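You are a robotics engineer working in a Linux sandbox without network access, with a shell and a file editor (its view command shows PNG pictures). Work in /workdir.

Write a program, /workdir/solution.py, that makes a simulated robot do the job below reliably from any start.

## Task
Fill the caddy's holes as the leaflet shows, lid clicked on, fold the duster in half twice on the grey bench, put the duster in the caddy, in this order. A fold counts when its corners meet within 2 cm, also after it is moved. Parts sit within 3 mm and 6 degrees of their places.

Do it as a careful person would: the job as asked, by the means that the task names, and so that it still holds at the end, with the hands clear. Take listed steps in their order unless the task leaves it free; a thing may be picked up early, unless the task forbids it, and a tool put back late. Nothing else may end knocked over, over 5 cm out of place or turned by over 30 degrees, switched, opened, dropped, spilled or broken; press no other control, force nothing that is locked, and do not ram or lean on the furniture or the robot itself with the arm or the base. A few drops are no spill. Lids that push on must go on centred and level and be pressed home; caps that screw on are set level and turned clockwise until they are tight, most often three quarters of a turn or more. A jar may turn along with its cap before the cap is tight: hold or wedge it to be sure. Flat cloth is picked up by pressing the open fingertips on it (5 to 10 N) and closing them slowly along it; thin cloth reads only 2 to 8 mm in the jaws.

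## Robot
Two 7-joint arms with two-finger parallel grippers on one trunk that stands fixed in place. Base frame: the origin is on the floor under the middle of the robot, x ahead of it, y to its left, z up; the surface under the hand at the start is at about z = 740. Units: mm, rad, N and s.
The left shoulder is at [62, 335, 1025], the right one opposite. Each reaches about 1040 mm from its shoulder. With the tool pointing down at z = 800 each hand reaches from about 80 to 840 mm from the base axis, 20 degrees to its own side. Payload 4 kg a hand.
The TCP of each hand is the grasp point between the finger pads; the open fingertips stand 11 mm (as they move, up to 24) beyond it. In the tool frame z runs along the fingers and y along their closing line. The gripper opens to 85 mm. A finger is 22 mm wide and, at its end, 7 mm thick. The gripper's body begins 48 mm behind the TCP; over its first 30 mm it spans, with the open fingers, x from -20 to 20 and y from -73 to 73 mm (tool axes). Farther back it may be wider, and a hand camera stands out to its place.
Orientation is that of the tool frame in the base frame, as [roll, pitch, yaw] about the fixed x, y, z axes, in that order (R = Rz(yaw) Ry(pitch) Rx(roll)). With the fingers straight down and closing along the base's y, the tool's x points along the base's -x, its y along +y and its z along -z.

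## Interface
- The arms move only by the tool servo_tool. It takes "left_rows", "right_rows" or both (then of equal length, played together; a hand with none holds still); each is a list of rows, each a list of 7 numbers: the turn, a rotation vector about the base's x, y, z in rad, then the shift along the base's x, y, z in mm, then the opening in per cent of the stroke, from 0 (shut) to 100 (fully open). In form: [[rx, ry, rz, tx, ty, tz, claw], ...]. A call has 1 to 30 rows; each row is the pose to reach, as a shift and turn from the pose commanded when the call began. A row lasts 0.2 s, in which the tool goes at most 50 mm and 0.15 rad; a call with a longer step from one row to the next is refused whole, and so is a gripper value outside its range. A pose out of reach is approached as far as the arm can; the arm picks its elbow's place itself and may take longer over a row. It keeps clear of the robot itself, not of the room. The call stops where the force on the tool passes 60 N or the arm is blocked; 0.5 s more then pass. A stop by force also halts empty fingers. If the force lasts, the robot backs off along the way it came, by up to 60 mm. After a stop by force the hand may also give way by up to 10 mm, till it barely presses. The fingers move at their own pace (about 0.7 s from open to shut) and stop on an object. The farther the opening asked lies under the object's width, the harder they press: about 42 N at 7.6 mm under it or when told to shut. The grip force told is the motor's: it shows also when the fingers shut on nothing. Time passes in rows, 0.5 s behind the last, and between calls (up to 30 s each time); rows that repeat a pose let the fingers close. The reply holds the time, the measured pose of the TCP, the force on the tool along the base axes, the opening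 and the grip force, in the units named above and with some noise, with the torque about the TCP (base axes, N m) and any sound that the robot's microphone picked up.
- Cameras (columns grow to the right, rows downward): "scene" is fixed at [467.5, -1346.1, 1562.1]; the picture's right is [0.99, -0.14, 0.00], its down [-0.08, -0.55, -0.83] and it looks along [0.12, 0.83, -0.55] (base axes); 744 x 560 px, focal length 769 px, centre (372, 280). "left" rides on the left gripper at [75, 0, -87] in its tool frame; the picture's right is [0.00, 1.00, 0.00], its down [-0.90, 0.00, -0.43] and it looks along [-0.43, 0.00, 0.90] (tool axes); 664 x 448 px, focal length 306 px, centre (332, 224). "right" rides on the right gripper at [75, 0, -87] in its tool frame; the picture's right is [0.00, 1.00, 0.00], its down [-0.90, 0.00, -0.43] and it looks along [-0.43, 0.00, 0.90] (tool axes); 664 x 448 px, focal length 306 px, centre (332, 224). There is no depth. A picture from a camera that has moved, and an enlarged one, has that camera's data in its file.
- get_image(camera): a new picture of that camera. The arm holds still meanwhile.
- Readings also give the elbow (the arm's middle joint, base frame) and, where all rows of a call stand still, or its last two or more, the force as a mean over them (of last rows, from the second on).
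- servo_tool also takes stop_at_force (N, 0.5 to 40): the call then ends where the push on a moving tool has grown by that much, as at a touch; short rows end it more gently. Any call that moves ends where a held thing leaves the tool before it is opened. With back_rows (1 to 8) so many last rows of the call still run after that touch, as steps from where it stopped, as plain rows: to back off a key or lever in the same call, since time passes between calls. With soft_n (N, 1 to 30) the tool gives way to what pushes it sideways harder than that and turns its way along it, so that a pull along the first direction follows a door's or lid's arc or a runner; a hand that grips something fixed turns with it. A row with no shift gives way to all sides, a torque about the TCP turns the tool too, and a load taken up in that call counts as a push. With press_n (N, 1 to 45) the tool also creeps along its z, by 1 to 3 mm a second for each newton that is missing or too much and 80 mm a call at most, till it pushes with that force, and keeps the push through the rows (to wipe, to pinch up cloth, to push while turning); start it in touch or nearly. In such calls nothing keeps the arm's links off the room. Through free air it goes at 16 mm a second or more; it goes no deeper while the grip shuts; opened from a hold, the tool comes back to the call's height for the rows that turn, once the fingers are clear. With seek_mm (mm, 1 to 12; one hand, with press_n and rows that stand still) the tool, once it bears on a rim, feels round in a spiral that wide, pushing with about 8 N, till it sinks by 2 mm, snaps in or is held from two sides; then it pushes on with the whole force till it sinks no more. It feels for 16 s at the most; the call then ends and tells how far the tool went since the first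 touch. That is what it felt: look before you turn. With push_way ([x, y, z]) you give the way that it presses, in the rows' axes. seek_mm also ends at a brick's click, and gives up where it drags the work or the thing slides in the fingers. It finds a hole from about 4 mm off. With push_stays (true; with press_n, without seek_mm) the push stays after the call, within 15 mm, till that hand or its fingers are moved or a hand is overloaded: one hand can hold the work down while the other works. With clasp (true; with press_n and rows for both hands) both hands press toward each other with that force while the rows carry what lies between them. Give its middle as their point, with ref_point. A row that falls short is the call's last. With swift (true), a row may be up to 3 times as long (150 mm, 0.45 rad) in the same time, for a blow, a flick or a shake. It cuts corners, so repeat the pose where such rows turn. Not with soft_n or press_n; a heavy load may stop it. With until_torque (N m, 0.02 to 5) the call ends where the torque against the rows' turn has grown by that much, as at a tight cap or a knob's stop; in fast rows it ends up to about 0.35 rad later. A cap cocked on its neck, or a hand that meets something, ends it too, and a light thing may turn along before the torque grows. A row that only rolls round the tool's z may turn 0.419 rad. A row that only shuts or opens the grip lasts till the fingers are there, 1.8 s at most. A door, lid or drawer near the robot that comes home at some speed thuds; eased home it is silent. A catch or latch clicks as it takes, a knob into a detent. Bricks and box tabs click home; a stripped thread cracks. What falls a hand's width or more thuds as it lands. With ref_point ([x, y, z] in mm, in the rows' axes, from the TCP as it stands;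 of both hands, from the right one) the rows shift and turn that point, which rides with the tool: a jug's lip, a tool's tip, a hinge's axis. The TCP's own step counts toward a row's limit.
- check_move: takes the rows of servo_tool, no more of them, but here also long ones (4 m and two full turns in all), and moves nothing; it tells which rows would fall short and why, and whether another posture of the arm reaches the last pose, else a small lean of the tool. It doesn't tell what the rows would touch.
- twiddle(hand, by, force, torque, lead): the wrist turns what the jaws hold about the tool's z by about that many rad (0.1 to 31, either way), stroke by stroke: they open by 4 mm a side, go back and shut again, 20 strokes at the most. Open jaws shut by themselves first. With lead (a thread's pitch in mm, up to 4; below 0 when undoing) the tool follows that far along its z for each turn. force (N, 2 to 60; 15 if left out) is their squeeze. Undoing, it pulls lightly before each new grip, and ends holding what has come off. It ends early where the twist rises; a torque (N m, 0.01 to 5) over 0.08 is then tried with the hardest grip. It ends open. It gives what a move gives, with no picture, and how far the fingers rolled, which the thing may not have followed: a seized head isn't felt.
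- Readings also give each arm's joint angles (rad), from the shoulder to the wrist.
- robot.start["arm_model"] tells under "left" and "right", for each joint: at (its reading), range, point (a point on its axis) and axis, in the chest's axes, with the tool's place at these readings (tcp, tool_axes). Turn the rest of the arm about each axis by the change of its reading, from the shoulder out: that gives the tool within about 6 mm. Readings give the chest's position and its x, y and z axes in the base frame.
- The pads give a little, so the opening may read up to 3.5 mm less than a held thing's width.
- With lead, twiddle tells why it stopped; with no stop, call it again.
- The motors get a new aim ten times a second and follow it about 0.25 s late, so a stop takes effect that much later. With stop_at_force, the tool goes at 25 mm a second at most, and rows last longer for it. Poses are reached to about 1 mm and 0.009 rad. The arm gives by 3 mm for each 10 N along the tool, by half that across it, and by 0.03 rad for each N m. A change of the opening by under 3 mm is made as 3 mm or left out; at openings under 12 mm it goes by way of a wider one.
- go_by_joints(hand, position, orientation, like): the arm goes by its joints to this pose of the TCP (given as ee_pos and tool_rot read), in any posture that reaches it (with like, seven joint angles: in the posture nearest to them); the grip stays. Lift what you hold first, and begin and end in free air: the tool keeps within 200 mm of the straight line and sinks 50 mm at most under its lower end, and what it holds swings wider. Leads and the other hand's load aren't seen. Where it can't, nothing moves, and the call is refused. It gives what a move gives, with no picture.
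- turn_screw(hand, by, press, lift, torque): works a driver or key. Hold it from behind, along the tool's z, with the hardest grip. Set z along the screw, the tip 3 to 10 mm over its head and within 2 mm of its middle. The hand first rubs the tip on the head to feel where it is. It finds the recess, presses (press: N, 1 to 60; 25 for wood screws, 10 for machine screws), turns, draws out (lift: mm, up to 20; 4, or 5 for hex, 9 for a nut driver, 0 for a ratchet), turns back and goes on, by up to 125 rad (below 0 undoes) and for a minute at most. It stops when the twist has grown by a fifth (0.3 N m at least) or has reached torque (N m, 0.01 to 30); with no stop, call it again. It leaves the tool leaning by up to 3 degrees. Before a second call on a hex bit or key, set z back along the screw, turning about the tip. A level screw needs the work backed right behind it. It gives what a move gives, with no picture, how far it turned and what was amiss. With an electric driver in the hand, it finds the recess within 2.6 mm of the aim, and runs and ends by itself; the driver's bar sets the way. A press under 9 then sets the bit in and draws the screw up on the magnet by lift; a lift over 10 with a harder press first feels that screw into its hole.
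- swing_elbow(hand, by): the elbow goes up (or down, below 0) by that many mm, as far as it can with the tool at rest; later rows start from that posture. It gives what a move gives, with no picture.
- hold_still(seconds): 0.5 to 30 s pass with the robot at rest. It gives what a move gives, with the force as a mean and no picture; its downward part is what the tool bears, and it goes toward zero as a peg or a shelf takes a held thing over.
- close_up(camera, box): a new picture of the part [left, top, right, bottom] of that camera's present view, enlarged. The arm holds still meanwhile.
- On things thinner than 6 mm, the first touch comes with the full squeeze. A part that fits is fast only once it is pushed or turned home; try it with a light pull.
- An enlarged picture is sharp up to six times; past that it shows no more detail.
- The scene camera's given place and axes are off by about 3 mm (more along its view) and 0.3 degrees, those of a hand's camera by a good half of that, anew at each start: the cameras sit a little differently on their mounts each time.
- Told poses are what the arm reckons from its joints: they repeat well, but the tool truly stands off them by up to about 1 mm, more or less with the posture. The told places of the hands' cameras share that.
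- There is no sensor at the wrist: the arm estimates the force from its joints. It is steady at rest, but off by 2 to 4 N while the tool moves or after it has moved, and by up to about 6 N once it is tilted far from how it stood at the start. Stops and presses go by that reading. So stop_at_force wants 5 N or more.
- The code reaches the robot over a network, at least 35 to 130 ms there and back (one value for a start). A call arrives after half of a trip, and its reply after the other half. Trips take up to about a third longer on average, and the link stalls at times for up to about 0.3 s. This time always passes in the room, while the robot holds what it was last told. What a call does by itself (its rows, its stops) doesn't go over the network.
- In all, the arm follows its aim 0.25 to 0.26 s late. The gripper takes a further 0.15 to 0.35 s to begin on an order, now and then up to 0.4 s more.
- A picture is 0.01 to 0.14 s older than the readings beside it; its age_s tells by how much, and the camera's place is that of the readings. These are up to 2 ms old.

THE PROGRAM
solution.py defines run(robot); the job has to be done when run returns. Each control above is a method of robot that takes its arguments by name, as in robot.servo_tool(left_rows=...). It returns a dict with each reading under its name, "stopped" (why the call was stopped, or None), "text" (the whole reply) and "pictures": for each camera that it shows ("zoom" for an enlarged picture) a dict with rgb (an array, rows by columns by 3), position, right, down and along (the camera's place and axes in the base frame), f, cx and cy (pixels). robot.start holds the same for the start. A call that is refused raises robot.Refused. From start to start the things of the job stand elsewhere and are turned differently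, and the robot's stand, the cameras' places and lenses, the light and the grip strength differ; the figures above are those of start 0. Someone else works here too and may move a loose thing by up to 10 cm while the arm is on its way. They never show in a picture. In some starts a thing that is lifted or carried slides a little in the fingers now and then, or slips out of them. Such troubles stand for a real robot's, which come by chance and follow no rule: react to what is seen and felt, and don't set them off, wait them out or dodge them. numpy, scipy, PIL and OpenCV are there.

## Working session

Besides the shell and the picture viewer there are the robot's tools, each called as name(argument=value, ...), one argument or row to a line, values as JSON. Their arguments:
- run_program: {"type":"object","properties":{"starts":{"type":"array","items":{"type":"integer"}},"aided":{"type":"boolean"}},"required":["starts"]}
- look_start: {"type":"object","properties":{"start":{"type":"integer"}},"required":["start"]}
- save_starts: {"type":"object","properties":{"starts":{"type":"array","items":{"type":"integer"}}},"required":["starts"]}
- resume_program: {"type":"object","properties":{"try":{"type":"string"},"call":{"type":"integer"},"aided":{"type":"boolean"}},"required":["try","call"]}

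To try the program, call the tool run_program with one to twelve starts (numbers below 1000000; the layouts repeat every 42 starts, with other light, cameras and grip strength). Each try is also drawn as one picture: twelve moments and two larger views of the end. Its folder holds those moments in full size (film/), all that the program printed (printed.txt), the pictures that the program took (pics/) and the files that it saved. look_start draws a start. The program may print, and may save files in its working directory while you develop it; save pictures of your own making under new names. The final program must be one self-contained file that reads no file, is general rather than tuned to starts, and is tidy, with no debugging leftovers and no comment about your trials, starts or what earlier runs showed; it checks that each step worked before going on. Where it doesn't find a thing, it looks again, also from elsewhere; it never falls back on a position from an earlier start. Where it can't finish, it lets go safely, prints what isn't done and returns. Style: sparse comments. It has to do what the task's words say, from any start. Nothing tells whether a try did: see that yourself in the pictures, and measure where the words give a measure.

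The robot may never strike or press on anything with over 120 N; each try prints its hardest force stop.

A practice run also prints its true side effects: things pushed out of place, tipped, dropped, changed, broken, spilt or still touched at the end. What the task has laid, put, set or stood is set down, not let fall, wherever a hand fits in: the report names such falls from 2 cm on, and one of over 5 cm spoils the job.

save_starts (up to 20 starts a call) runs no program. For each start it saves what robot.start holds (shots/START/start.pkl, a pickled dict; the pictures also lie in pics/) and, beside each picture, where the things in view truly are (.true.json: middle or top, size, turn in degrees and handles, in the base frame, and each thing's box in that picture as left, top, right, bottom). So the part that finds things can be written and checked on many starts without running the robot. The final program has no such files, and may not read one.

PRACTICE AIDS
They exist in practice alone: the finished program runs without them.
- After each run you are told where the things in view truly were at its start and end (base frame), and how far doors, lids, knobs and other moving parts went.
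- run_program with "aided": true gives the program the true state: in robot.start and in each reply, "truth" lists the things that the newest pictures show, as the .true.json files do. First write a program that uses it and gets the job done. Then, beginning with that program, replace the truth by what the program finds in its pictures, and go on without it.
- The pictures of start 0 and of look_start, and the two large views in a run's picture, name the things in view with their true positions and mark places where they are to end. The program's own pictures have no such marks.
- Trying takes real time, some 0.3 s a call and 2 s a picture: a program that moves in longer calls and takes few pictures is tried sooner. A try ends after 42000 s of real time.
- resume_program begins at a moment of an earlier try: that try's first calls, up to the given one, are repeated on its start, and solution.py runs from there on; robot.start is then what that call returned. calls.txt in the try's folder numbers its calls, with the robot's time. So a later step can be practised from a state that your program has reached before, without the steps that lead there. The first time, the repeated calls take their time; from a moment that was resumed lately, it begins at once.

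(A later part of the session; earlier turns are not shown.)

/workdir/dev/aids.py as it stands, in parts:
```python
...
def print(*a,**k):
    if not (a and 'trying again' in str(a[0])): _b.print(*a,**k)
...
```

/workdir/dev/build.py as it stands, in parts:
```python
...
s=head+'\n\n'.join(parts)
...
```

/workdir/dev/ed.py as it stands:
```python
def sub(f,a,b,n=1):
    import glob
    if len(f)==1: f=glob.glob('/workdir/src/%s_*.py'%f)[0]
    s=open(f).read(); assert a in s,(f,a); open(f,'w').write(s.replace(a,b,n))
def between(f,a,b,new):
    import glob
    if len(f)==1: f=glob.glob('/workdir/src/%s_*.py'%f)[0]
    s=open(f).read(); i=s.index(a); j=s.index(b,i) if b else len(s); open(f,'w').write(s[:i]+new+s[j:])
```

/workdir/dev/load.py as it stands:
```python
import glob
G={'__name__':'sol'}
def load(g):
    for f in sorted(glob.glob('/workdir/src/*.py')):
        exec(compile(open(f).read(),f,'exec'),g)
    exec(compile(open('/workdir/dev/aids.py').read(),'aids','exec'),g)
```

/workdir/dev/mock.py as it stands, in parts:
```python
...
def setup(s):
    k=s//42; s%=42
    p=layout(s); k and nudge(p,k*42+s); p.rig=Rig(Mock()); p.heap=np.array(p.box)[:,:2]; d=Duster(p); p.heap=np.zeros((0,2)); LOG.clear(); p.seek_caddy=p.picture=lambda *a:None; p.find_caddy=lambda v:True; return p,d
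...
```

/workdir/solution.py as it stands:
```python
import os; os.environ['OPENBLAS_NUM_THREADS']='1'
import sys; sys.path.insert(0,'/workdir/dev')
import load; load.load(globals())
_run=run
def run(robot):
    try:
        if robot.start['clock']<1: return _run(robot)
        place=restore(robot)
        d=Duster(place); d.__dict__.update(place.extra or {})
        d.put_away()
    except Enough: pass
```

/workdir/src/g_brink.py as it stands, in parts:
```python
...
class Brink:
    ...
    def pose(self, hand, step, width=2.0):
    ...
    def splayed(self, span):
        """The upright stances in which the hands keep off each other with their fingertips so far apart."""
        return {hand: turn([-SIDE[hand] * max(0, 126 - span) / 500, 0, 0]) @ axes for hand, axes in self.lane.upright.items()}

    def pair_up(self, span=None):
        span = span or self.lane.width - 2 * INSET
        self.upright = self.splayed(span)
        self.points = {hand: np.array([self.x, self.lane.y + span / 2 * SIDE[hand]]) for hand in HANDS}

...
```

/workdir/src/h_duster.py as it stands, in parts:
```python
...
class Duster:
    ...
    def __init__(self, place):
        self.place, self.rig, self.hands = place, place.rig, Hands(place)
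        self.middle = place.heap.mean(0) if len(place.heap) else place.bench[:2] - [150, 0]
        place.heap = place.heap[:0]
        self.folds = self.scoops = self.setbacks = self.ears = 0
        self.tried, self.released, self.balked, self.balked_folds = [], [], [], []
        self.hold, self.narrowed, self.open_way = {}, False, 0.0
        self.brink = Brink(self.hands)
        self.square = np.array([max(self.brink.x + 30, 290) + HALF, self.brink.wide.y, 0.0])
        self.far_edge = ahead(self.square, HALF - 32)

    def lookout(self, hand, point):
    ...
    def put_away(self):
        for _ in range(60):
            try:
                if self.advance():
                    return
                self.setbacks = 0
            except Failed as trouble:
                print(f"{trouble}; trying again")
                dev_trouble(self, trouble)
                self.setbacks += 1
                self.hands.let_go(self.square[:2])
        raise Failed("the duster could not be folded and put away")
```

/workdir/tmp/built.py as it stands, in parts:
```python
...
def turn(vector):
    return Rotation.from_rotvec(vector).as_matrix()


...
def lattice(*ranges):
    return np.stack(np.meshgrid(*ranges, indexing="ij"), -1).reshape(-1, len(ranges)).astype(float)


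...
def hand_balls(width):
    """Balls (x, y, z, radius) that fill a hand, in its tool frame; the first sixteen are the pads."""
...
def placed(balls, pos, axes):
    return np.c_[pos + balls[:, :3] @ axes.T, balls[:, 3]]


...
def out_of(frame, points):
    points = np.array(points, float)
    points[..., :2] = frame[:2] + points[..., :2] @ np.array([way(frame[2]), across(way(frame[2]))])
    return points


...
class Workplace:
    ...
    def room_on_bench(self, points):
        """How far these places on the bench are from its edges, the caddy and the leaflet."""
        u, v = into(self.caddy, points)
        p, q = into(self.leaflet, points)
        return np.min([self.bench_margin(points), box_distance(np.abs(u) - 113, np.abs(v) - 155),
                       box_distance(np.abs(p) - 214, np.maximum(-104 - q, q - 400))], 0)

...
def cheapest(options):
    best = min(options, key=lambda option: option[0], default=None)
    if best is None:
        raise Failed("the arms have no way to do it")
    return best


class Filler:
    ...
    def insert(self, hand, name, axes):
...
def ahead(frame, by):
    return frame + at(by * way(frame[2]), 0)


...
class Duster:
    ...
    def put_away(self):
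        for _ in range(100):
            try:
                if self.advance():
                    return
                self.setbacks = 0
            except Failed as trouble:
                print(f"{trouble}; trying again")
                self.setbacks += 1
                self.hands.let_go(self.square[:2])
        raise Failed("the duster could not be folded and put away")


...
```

View /workdir/tmp/a.png

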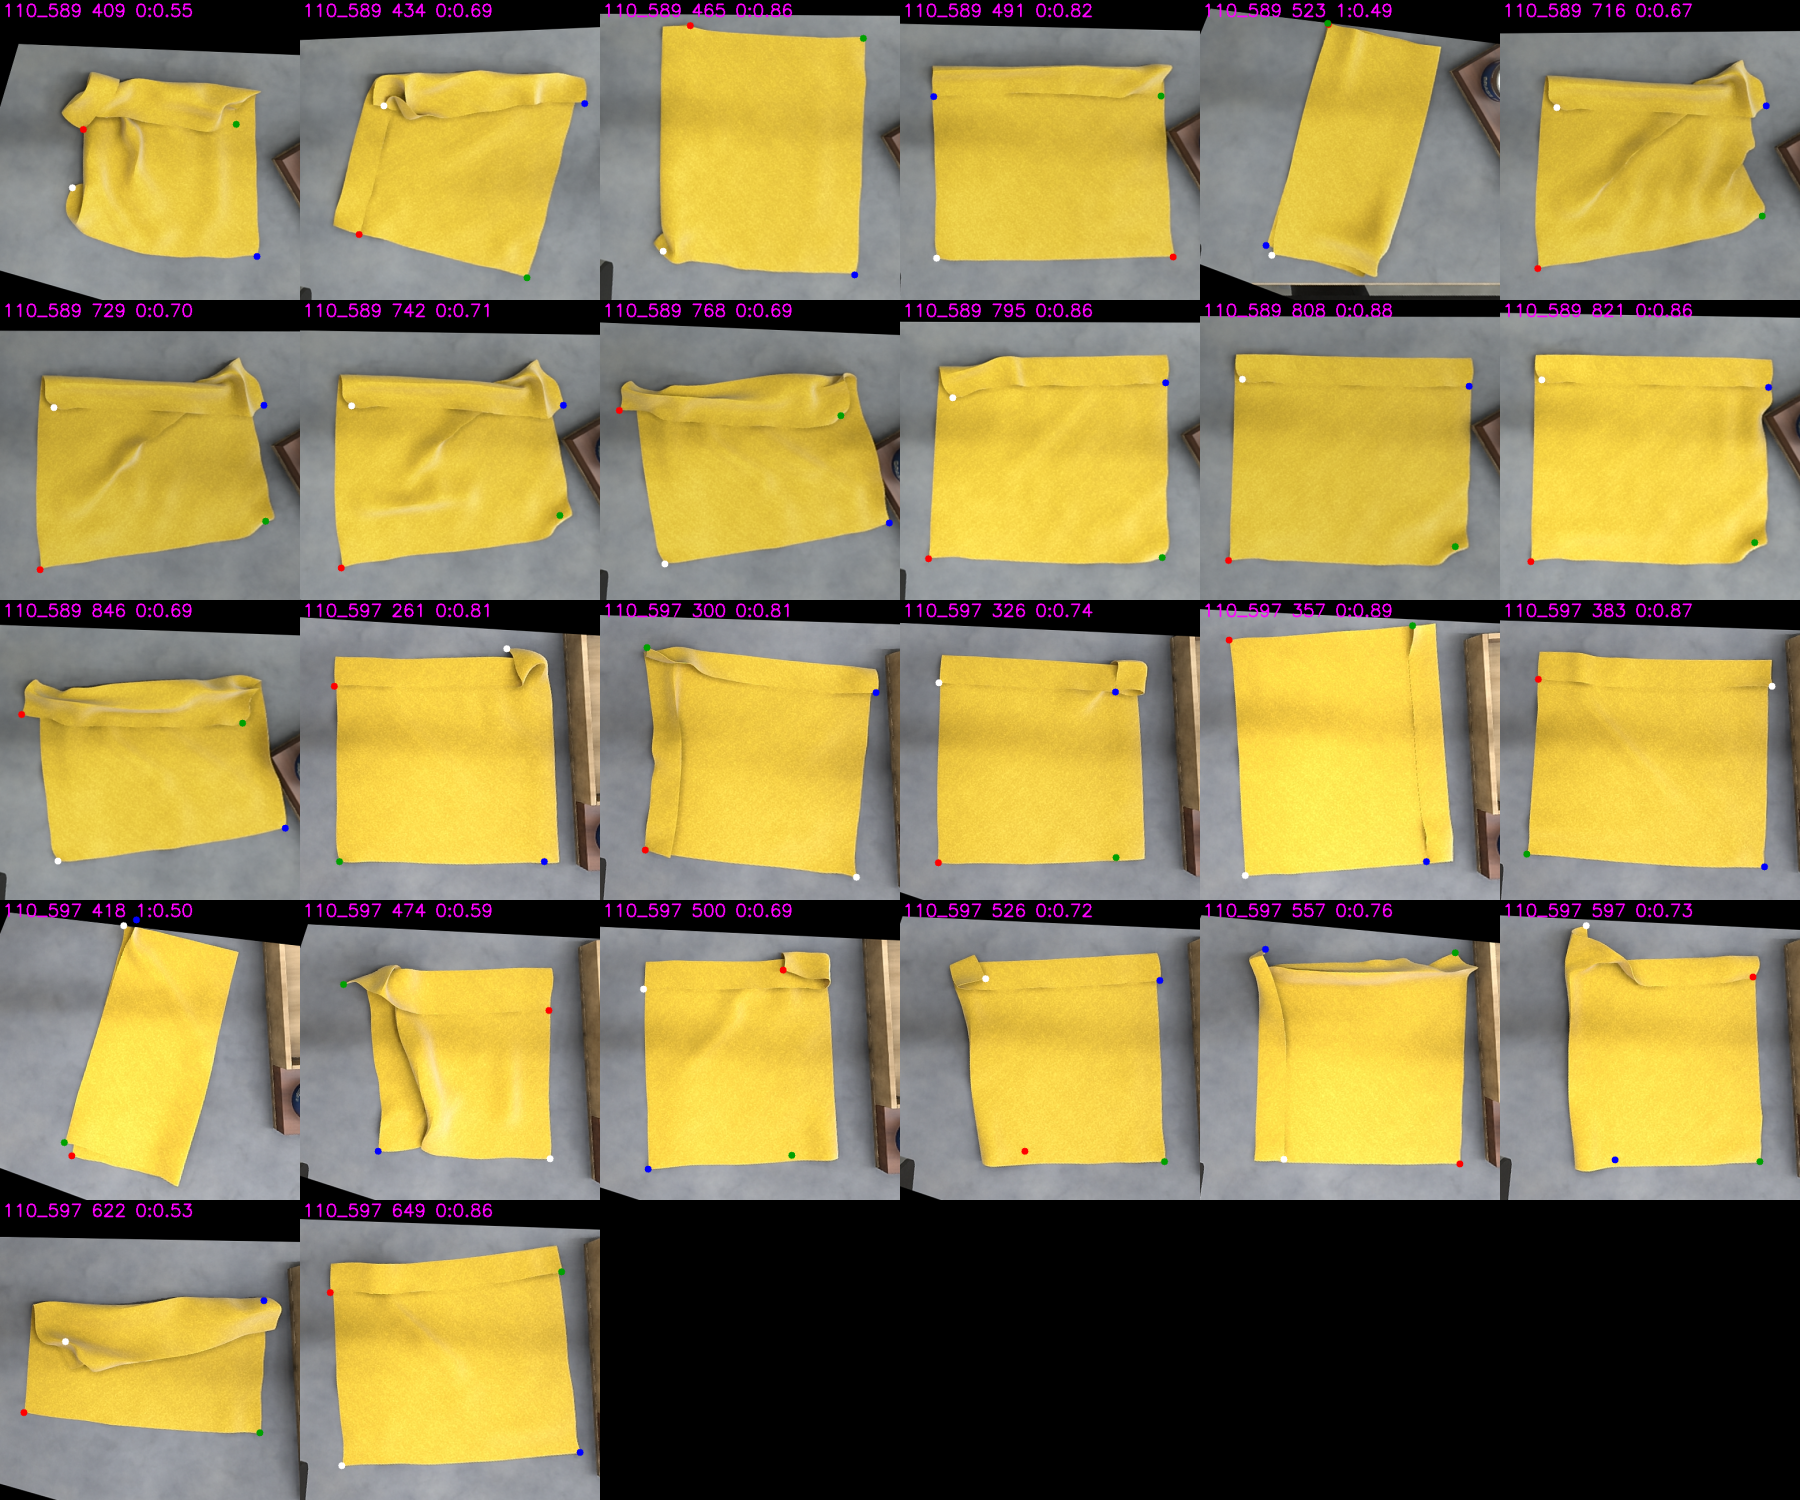

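```bash
cd /workdir && grep -h "NEAT [123]" runs/1[01]*/notes.txt runs/09[5-9]*/notes.txt | awk '{ $1="";$2=""; print }' | tr -d '[]' | sort -k2,2n -k3,3n | awk '{printf "%s:%s,%s,%s,g%d  ", $2,$3,$4,$5,$8} END {print ""}' | fold -w 200; grep -A2 "NEAT 1" runs/110_start589/notes.txt; cat > tmp/m6.py <<'E'
import sys; sys.path.insert(0,'/workdir/dev')
from mock import *
def one(s):
    p,d=setup(s); b=d.brink
    room=lambda y:p.room_on_bench(lattice(np.linspace(b.x+70,d.square[0]+HALF,9),y+np.linspace(-HALF,HALF,5))).min()
    b.lane=b.wide; b.pair_up(); g=gap(*[placed(hand_balls(70),*b.pose(h,(-7,5,b.wide.tilt))) for h in HANDS])
    return '%d E%d y%d sq%d gap %d room %s'%(s,b.x,b.wide.y,d.square[1],g,[int(room(b.wide.y+k)) for k in (0,20,40,60)])
if __name__=='__main__':
    import multiprocessing as mp
    for r in mp.Pool(2).imap(one,range(42)): print(r)
E
python3 tmp/m6.py
```

```text
1:307.9,163.7,0.87,g16  1:315.1,157.4,0.98,g9  1:315.9,159.1,0.98,g10  1:316.1,160.3,0.94,g27  1:316.2,159.1,0.97,g9  1:316.6,159.3,0.97,g22  1:317.3,158.,0.97,g5  1:317.3,158.,0.98,g5  1:317.6,158.4,
0.98,g12  1:317.6,159.1,0.98,g3  1:317.8,159.4,0.97,g6  1:317.9,154.5,0.96,g7  1:317.9,157.9,0.97,g13  1:318.,157.,0.98,g7  1:318.3,158.7,0.98,g7  1:318.3,158.9,0.96,g6  1:318.5,157.7,0.98,g9  1:318.6
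,159.6,0.95,g11  1:318.6,163.6,0.90,g15  1:318.7,156.7,0.96,g9  1:319.,159.4,0.97,g7  1:319.1,160.1,0.95,g33  1:319.2,159.,0.97,g9  1:319.4,158.7,0.97,g11  1:319.5,162.5,0.93,g29  1:319.7,157.7,0.96,g
8  1:319.7,159.6,0.97,g14  1:319.7,160.5,0.96,g6  1:320.,153.4,0.88,g46  1:320.3,158.5,0.97,g7  1:320.5,158.4,0.97,g3  1:320.6,157.1,0.96,g11  1:320.6,159.1,0.97,g3  1:320.7,158.,0.96,g19  1:320.7,159
.5,0.97,g3  1:320.9,158.9,0.97,g7  1:320.9,160.1,0.96,g10  1:321.,160.,0.97,g7  1:321.1,159.6,0.97,g39  1:321.2,158.2,0.95,g3  1:321.3,158.7,0.97,g14  1:321.3,160.8,0.95,g25  1:321.4,158.5,0.96,g9  1:
321.5,157.3,0.94,g13  1:321.7,159.1,0.97,g13  1:322.3,158.4,0.96,g28  1:322.4,158.9,0.96,g8  1:322.7,156.1,0.91,g26  1:322.8,158.8,0.97,g6  1:323.,144.1,0.95,g27  1:323.3,158.8,0.93,g28  1:323.7,139.3
,0.95,g49  1:324.7,160.5,0.95,g9  1:325.7,141.7,0.94,g20  1:325.8,160.1,0.95,g10  1:326.2,167.4,0.92,g32  1:326.9,139.3,0.94,g71  1:328.6,154.3,0.93,g16  2:156.3,161.6,0.98,g8  2:157.3,161.7,0.98,g13 
 2:157.4,160.7,0.97,g9  2:158.4,158.7,0.97,g8  2:158.5,162.,0.97,g12  2:158.6,160.,0.97,g13  2:158.6,160.2,0.98,g7  2:158.7,158.4,0.98,g8  2:159.,156.7,0.97,g6  2:159.,161.4,0.98,g7  2:159.,162.,0.97,
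g8  2:159.3,158.8,0.97,g13  2:159.3,159.8,0.98,g8  2:159.4,162.4,0.96,g16  2:159.5,160.,0.97,g5  2:159.6,158.3,0.97,g13  2:160.,159.4,0.97,g11  2:160.2,159.5,0.97,g17  2:160.3,157.9,0.98,g10  2:160.3,
158.1,0.97,g9  2:160.5,158.1,0.97,g18  2:160.7,159.5,0.97,g10  2:160.7,162.,0.97,g7  2:160.8,161.6,0.96,g10  2:160.9,158.1,0.97,g7  2:161.,157.,0.97,g12  2:161.,160.5,0.97,g9  2:161.1,160.6,0.98,g7  2
:161.3,160.1,0.97,g16  2:161.6,158.9,0.98,g5  2:161.7,158.9,0.97,g9  2:161.7,159.8,0.97,g43  2:161.8,159.7,0.98,g9  2:161.9,179.8,0.88,g145  2:162.1,160.5,0.96,g13  2:162.2,159.4,0.96,g10  2:162.5,166
.7,0.92,g37  2:163.,160.1,0.97,g10  2:163.3,159.8,0.97,g7  2:163.5,161.2,0.97,g7  2:164.9,163.9,0.94,g14  2:169.7,162.8,0.94,g37  3:156.3,162.2,0.96,g11  3:157.4,160.9,0.96,g11  3:157.9,160.8,0.97,g13
  3:158.4,158.5,0.97,g10  3:158.8,160.8,0.97,g8  3:158.8,162.,0.97,g17  3:158.8,188.3,0.90,g105  3:158.9,165.4,0.96,g11  3:159.5,159.4,0.97,g11  3:159.7,160.9,0.97,g7  3:159.8,158.5,0.97,g15  3:159.8,
159.3,0.97,g7  3:159.9,160.3,0.97,g6  3:159.9,163.4,0.96,g8  3:160.3,159.2,0.96,g15  3:160.4,161.,0.96,g11  3:160.5,157.3,0.97,g14  3:160.6,160.4,0.97,g11  3:160.7,162.4,0.96,g16  3:160.8,161.5,0.96,g
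14  3:160.9,163.9,0.96,g16  3:161.,161.,0.98,g11  3:161.2,161.4,0.97,g7  3:161.6,159.4,0.97,g10  3:161.6,161.8,0.96,g15  3:161.7,160.5,0.97,g8  3:161.8,160.6,0.97,g11  3:162.,166.2,0.95,g12  3:162.1,1
60.6,0.96,g16  3:162.3,160.6,0.95,g21  3:162.3,161.9,0.95,g14  3:162.7,159.5,0.97,g7  3:163.1,159.,0.93,g11  3:163.4,158.9,0.96,g7  3:163.4,160.3,0.96,g11  3:163.6,159.7,0.96,g8  3:164.4,159.3,0.97,g8
  3:164.4,159.9,0.96,g13  3:166.1,162.8,0.96,g12  3:170.3,159.5,0.94,g191  
[523 t1094] NEAT 1 [321.5 157.3] 0.94 True gap 13.75
[523 t1094] NOT NEAT
[523 t1094] SAY C
0 E415 y0 sq0 gap 56 room [70, 68, 65, 66]
1 E215 y60 sq60 gap 19 room [14, 31, 49, 67]
2 E465 y0 sq0 gap 65 room [14, 13, 12, 12]
3 E215 y20 sq20 gap 16 room [20, 38, 57, 70]
4 E365 y0 sq0 gap 33 room [39, 40, 42, 43]
5 E315 y0 sq0 gap 15 room [70, 70, 70, 70]
6 E315 y0 sq0 gap 15 room [70, 70, 70, 70]
7 E265 y0 sq0 gap 15 room [70, 70, 70, 70]
8 E415 y0 sq0 gap 56 room [63, 70, 70, 70]
9 E215 y40 sq40 gap 17 room [16, 36, 56, 70]
10 E315 y0 sq0 gap 15 room [34, 31, 37, 38]
11 E415 y20 sq20 gap 53 room [11, 30, 50, 70]
12 E265 y0 sq0 gap 15 room [70, 70, 70, 70]
13 E365 y0 sq0 gap 33 room [58, 61, 63, 65]
14 E415 y60 sq60 gap 51 room [13, 33, 53, 70]
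15 E465 y20 sq20 gap 65 room [2, 21, 40, 59]
16 E315 y0 sq0 gap 15 room [70, 70, 70, 70]
17 E315 y40 sq40 gap 17 room [9, 28, 48, 68]
18 E215 y0 sq0 gap 15 room [60, 61, 59, 57]
19 E265 y0 sq0 gap 15 room [70, 70, 70, 70]
20 E365 y100 sq100 gap 21 room [15, 35, 54, 70]
21 E315 y0 sq0 gap 15 room [70, 70, 70, 70]
22 E365 y100 sq100 gap 21 room [14, 34, 34, 36]
23 E315 y0 sq0 gap 15 room [70, 70, 70, 70]
24 E365 y240 sq240 gap 156 room [70, 70, 70, 70]
25 E415 y0 sq0 gap 56 room [70, 70, 70, 70]
26 E365 y0 sq0 gap 33 room [-3, -5, 7, 1]
27 E315 y0 sq0 gap 15 room [41, 40, 39, 38]
28 E365 y0 sq0 gap 33 room [70, 70, 70, 70]
29 E265 y0 sq0 gap 15 room [70, 70, 70, 70]
30 E365 y0 sq0 gap 33 room [70, 70, 70, 70]
31 E265 y100 sq100 gap 14 room [13, 30, 48, 67]
32 E265 y0 sq0 gap 15 room [70, 70, 70, 70]
33 E465 y0 sq0 gap 65 room [15, 32, 51, 70]
34 E315 y0 sq0 gap 15 room [5, 1, -3, 9]
35 E415 y0 sq0 gap 56 room [-6, -3, 0, 2]
36 E315 y-120 sq-120 gap 23 room [18, 0, -20, -36]
37 E315 y0 sq0 gap 15 room [57, 53, 50, 46]
38 E315 y20 sq20 gap 16 room [23, 43, 63, 70]
39 E215 y0 sq0 gap 15 room [59, 61, 63, 66]
40 E365 y40 sq40 gap 40 room [12, 27, 45, 65]
41 E365 y0 sq0 gap 33 room [70, 70, 70, 70]
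```

```bash
cd /workdir && cp -r src tmp/src_110 && python3 - <<'E'
import sys; sys.path.insert(0,'dev')
from ed import *
sub('h','''        self.square = np.array([max(self.brink.x + 30, 290) + HALF, self.brink.wide.y, 0.0])
        self.far_edge = ahead(self.square, HALF - 32)
''','''        self.square = cheapest(self.squares())[1]
        self.far_edge = ahead(self.square, HALF - 32)

    def squares(self):
        """Places to spread the duster on near the wide lane, with their costs."""
        for aside in range(-40, 41, 10):
            square = np.array([max(self.brink.x + 30, 290) + HALF, self.brink.wide.y + aside, 0.0])
            room = self.place.room_on_bench(out_of(square, lattice(np.linspace(40 - HALF, HALF - 20, 9), np.linspace(-HALF, HALF, 9)))).min()
            yield abs(aside) / 60 + (max(0, 50 - room) / 30) ** 2, square
''')
sub('g','''        return {hand: turn([-SIDE[hand] * max(0, 126 - span) / 500, 0, 0]) @ axes for hand, axes in self.lane.upright.items()}''','''        lean = max(0, self.lane.width - 30 - span) / 500
        return {hand: turn([-SIDE[hand] * lean, 0, 0]) @ axes for hand, axes in self.lane.upright.items()}''')
sub('h','for _ in range(60):','for _ in range(100):')
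E
python3 tmp/m6.py | awk '{printf "%s %s %s %s | ", $1,$2,$3,$4} END {print ""}'; time python3 tmp/m1.py | cut -c1-200
```

```text
0 E415 y0 sq0 | 1 E215 y60 sq90 | 2 E465 y0 sq10 | 3 E215 y20 sq40 | 4 E365 y0 sq0 | 5 E315 y0 sq0 | 6 E315 y0 sq0 | 7 E265 y0 sq0 | 8 E415 y0 sq0 | 9 E215 y40 sq70 | 10 E315 y0 sq0 | 11 E415 y20 sq50 | 12 E265 y0 sq0 | 13 E365 y0 sq0 | 14 E415 y60 sq90 | 15 E465 y20 sq60 | 16 E315 y0 sq0 | 17 E315 y40 sq70 | 18 E215 y0 sq0 | 19 E265 y0 sq0 | 20 E365 y100 sq130 | 21 E315 y0 sq0 | 22 E365 y100 sq130 | 23 E315 y0 sq0 | 24 E365 y240 sq240 | 25 E415 y0 sq0 | 26 E365 y0 sq0 | 27 E315 y0 sq0 | 28 E365 y0 sq0 | 29 E265 y0 sq0 | 30 E365 y0 sq0 | 31 E265 y100 sq140 | 32 E265 y0 sq0 | 33 E465 y0 sq30 | 34 E315 y0 sq0 | 35 E415 y0 sq0 | 36 E315 y-120 sq-120 | 37 E315 y0 sq0 | 38 E315 y20 sq40 | 39 E215 y0 sq0 | 40 E365 y40 sq80 | 41 E365 y0 sq0 | 
0 E415 y0 j1 0.12:8 ok [' [621. 98. -1.6] [ 5.70 '] w[1.1 1.1 1.1 1. 0.9 0.1 0.8 1.2 0.3]
1 E215 y0 j1 -0.07:0 ok [' [466. 188. -1.6] [ 4.96 '] w[0.7 1. 0.5 1. 0.2 0.1 1. 1.3 0.2]
2 E465 y0 j1 0.12:8 ok [' [671. 108. -1.6] [ 6.04 '] w[1.2 1.3 1.3 1.2 1. 0.1 1. 1.1 0.8]
3 E215 y0 j1 -0.02:0 ok [' [466. 138. -1.6] [ 4.97 '] w[0.7 1. 0.7 1. 0. 0. 1. 1.3 0.4]
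4 E365 y0 j1 0.12:8 ok [' [571. 98. -1.6] [ 5.54 '] w[0.7 0.7 0.7 0.7 0.5 0. 0.7 1.2 0.7]
5 E315 y0 j1 0.11:2 ok [' [521. 98. -1.6] [ 5.09 '] w[0.5 0.7 0.7 0.6 0.4 0. 1.2 1.2 0.5]
6 E315 y0 j1 0.11:2 ok [' [521. 98. -1.6] [ 5.09 '] w[0.5 0.7 0.7 0.6 0.4 0. 1.2 1.2 0.5]
7 E265 y0 j1 0.09:0 ok [' [471. 98. -1.6] [ 4.97 '] w[0.5 0.9 0.5 0.9 0. 0. 1.1 1.3 0. ]
8 E415 y0 j1 0.12:8 ok [' [621. 98. -1.6] [ 5.70 '] w[1.1 1.1 1.1 1. 0.9 0.1 0.8 1.2 0.6]
9 E215 y0 j1 -0.04:0 ok [' [466. 168. -1.6] [ 4.96 '] w[0.5 1. 0.6 1. 0.1 0. 1. 1.3 0.3]
10 E315 y0 j1 0.11:2 ok [' [521. -98. 1.6] [ 5.09 '] w[0.5 0.7 0.6 0.6 0.4 0. 1.2 1.2 0.5]
11 E415 y0 j1 0.12:8 ok [' [621. 148. -1.6] [ 5.64 '] w[1. 0.9 1.3 0.9 0.7 0. 0.8 1.2 0.9]
12 E265 y0 j1 0.03:8 ok [' [471. 98. -1.6] [ 4.97 '] w[0.5 0.9 0.5 0.9 0. 0. 1.1 1.3 0.6]
13 E365 y0 j1 0.12:8 ok [' [571. 98. -1.6] [ 5.54 '] w[0.7 0.8 0.7 0.8 0.6 0. 0.7 1.2 0.2]
14 E415 y0 j1 0.12:8 ok [' [621. 188. -1.6] [ 5.61 '] w[1.3 1. 1. 0.9 0.8 0. 0.8 1.2 0.3]
15 E465 y0 j1 0.12:8 ok [' [671. 158. -1.6] [ 6.02 '] w[1. 1.1 1. 1.1 0.9 0.1 1. 1.1 0.4]
16 E315 y0 j1 0.11:2 ok [' [521. 98. -1.6] [ 5.09 '] w[0.5 0.7 0.7 0.6 0.4 0. 1.2 1.2 0.3]
17 E315 y0 j1 0.09:5 ok [' [521. 168. -1.6] [ 5.08 '] w[0.7 1. 0.9 0.9 0.8 0. 1.2 1.2 0.9]
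18 E215 y0 j1 0.04:8 ok [' [466. 98. -1.6] [ 4.97 '] w[0.5 1. 0.8 1. 0. 0. 1. 1.3 0.3]
19 E265 y0 j1 0.09:0 ok [' [471. 98. -1.6] [ 4.97 '] w[0.5 0.9 0.5 0.9 0. 0. 1.1 1.3 0.4]
20 E365 y40 j1 0.10:0 ok [' [571. 228. -1.6] [ 5.32 '] w[0.8 1.1 1. 1. 0.8 0. 1.1 1.2 0.7]
21 E315 y0 j1 0.11:2 ok [' [521. 98. -1.6] [ 5.09 '] w[0.5 0.7 0.7 0.6 0.4 0. 1.2 1.2 0.3]
22 E365 y40 j1 0.10:0 ok [' [571. 228. -1.6] [ 5.32 '] w[0.8 1. 1. 0.9 0.7 0. 1.1 1.2 0.4]
23 E315 y0 j1 0.11:2 ok [' [521. 98. -1.6] [ 5.09 '] w[0.5 0.7 0.7 0.6 0.4 0. 1.2 1.2 0.9]
24 E365 y100 j1 0.10:2 ok [' [571. 142. -1.6] [ 5.56 '] w[1. 0.9 0.8 1. 0.7 0. 0.9 1.3 0.5]
25 E415 y0 j1 0.12:8 ok [' [621. 98. -1.6] [ 5.70 '] w[1.1 1.1 1.1 1. 0.9 0.1 0.8 1.2 0.6]
26 E365 y0 j1 0.12:8 ok [' [571. -98. 1.6] [ 5.54 '] w[0.7 0.7 0.4 0.9 0.8 0. 0.7 1.2 0.7]
27 E315 y0 j1 0.11:2 ok [' [521. -98. 1.6] [ 5.09 '] w[0.5 0.7 0.6 0.6 0. 0. 1.2 1.2 0. ]
28 E365 y0 j1 0.12:8 ok [' [571. 98. -1.6] [ 5.54 '] w[0.7 0.8 0.7 0.8 0.6 0. 0.7 1.2 0.4]
29 E265 y0 j1 0.09:0 ok [' [471. 98. -1.6] [ 4.97 '] w[0.5 0.9 0.5 0.9 0. 0. 1.1 1.3 0.4]
30 E365 y0 j1 0.12:8 ok [' [571. 98. -1.6] [ 5.54 '] w[0.7 0.8 0.7 0.8 0.6 0. 0.7 1.2 0.9]
31 E265 y60 j1 -0.02:0 ok [' [471. 238. -1.6] [ 4.94 '] w[0.5 0.9 0.7 0.9 0.6 0.1 1.2 1.3 0. ]
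32 E265 y0 j1 0.09:0 ok [' [471. 98. -1.6] [ 4.97 '] w[0.5 0.9 0.5 0.9 0. 0. 1.1 1.3 0.7]
33 E465 y0 j1 0.12:8 ok [' [671. 128. -1.6] [ 6.04 '] w[1.2 1.3 1.1 1.2 1. 0.3 1. 1.1 0.6]
34 E315 y0 j1 0.11:2 ok [' [521. -98. 1.6] [ 2.64 '] w[0.5 0.7 0.5 0.6 0.1 0. 1.2 1.2 0.5]
35 E415 y0 j1 0.12:8 ok [' [621. 98. -1.6] [ 5.70 '] w[0.8 1.2 1. 1.1 0.9 0.1 0.8 1.2 0.5]
36 E315 y-60 j1 0.09:0 ok [' [ 521. -218. 1.6 5.07 '] w[0.7 0.8 0.7 0.8 0.6 0.3 0.8 1.3 0.5]
37 E315 y0 j1 0.11:2 ok [' [521. 98. -1.6] [ 5.09 '] w[0.5 0.7 0.7 0.6 0.4 0. 1.2 1.2 0.5]
38 E315 y0 j1 0.09:0 turn lay_out:229 hand_over_hand:190 take:114 go:115 travel:214[] ROUTE fault right 1 30.43 [389.2 138. 829.1] [-0.8 0.3 -0.3 1.9 0.1 1. 0.4] | ROUTE fault right 2 33.60 [389.2 138
39 E215 y0 j1 0.05:2 ok [' [466. 98. -1.6] [ 4.97 '] w[0.5 1. 0.8 1. 0. 0. 1. 1.3 0.6]
40 E365 y0 j1 0.10:0 ok [' [571. 178. -1.6] [ 5.51 '] w[0.9 1.1 1.2 1.3 1.1 0. 0.7 1.2 0.4]
41 E365 y0 j1 0.12:8 ok [' [571. 98. -1.6] [ 5.54 '] w[0.7 0.8 0.7 0.8 0.6 0. 0.7 1.2 0.4]
real	1m48.150s
user	3m29.066s
sys	0m0.119s
```

```bash
cd /workdir && python3 dev/build.py solution.py && cp solution.py tmp/solution_111.py && wc -l solution.py && grep -nE "note\(|dev_|zoom_scene|tipinfo|truth|open\(" solution.py; python3 -c "
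import importlib.util as u; s=u.spec_from_file_location('s','solution.py'); m=u.module_from_spec(s); s.loader.exec_module(m); print(m.run)"; diff tmp/solution_106.py solution.py
```

```text
undefined set()
twice []
2799 lines, longest 144
2798 solution.py
<function run at 0x7f42e30a20c0>
2100c2100
<         if self.is_tight():  # the knuckle has to stay above the robot's plate
---
>         if self.is_tight():  # the nearer finger has to stay clear of the robot's plate
2103a2104,2105
>             nearest = PLATE_EDGE + np.interp(height, (-19, -10, 0, 25), (31, 25.5, 19, -40)) + (STROKE - width) / 2
>             forward = max(forward, nearest - self.points[hand][0])
2135c2137,2138
<         return {hand: turn([-SIDE[hand] * max(0, 126 - span) / 500, 0, 0]) @ axes for hand, axes in self.lane.upright.items()}
---
>         lean = max(0, self.lane.width - 30 - span) / 500
>         return {hand: turn([-SIDE[hand] * lean, 0, 0]) @ axes for hand, axes in self.lane.upright.items()}
2346c2349
<         self.square = np.array([max(self.brink.x + 30, 290) + HALF, self.brink.wide.y, 0.0])
---
>         self.square = cheapest(self.squares())[1]
2348a2352,2358
>     def squares(self):
>         """Places to spread the duster on near the wide lane, with their costs."""
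>         for aside in range(-40, 41, 10):
>             square = np.array([max(self.brink.x + 30, 290) + HALF, self.brink.wide.y + aside, 0.0])
>             room = self.place.room_on_bench(out_of(square, lattice(np.linspace(40 - HALF, HALF - 20, 9), np.linspace(-HALF, HALF, 9)))).min()
>             yield abs(aside) / 60 + (max(0, 50 - room) / 30) ** 2, square
> 
2350,2352c2360,2362
<         options = []
<         for back, height in itertools.product(np.arange(-120, 500, 40), (440, 380)):
<             camera = at(point + [-30, 170 * SIDE[hand]], BENCH_Z + height)
---
>         options, over = [], np.clip(point, (375, -450), (math.inf, min(self.place.bench[1] + BENCH_HALF[1] - 120, 400)))
>         for back, height in itertools.product(np.arange(-280, 500, 40), (440, 380, 320)):
>             camera = at(over + [-30, 170 * SIDE[hand]], BENCH_Z + height)
2374c2384,2388
<             self.hands.go({hand: self.lookout(hand, aim) for hand in HANDS}, STROKE)
---
>             try:
>                 self.hands.go({hand: self.lookout(hand, aim) for hand in HANDS}, STROKE)
>             except Failed:
>                 self.middle = (aim + self.square[:2]) / 2
>                 raise
2458c2472,2473
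<         hands, span, front = self.hands, self.hands.span() - 6, self.brink.x - 35 - goal[0]
---
>         hands, span = self.hands, self.hands.span() - 6
>         front, top = max(self.brink.x - 35, PLATE_EDGE + 28) - goal[0], 305 if self.brink.is_tight() else 330
2462c2477
<             over_edge = self.trails(goal, span, (front, 330), (front, 140), (front + 170, 70))
---
>             over_edge = self.trails(goal, span, (front, top), (front, 140), (front + 170, 70))
2464c2479
<             hands.sweep(on_bench if self.brink.is_tight() else itertools.chain(over_edge, on_bench), 110)
---
>             hands.sweep(itertools.chain(over_edge, on_bench), 110)
2745c2760
<         for _ in range(60):
---
>         for _ in range(100):
```

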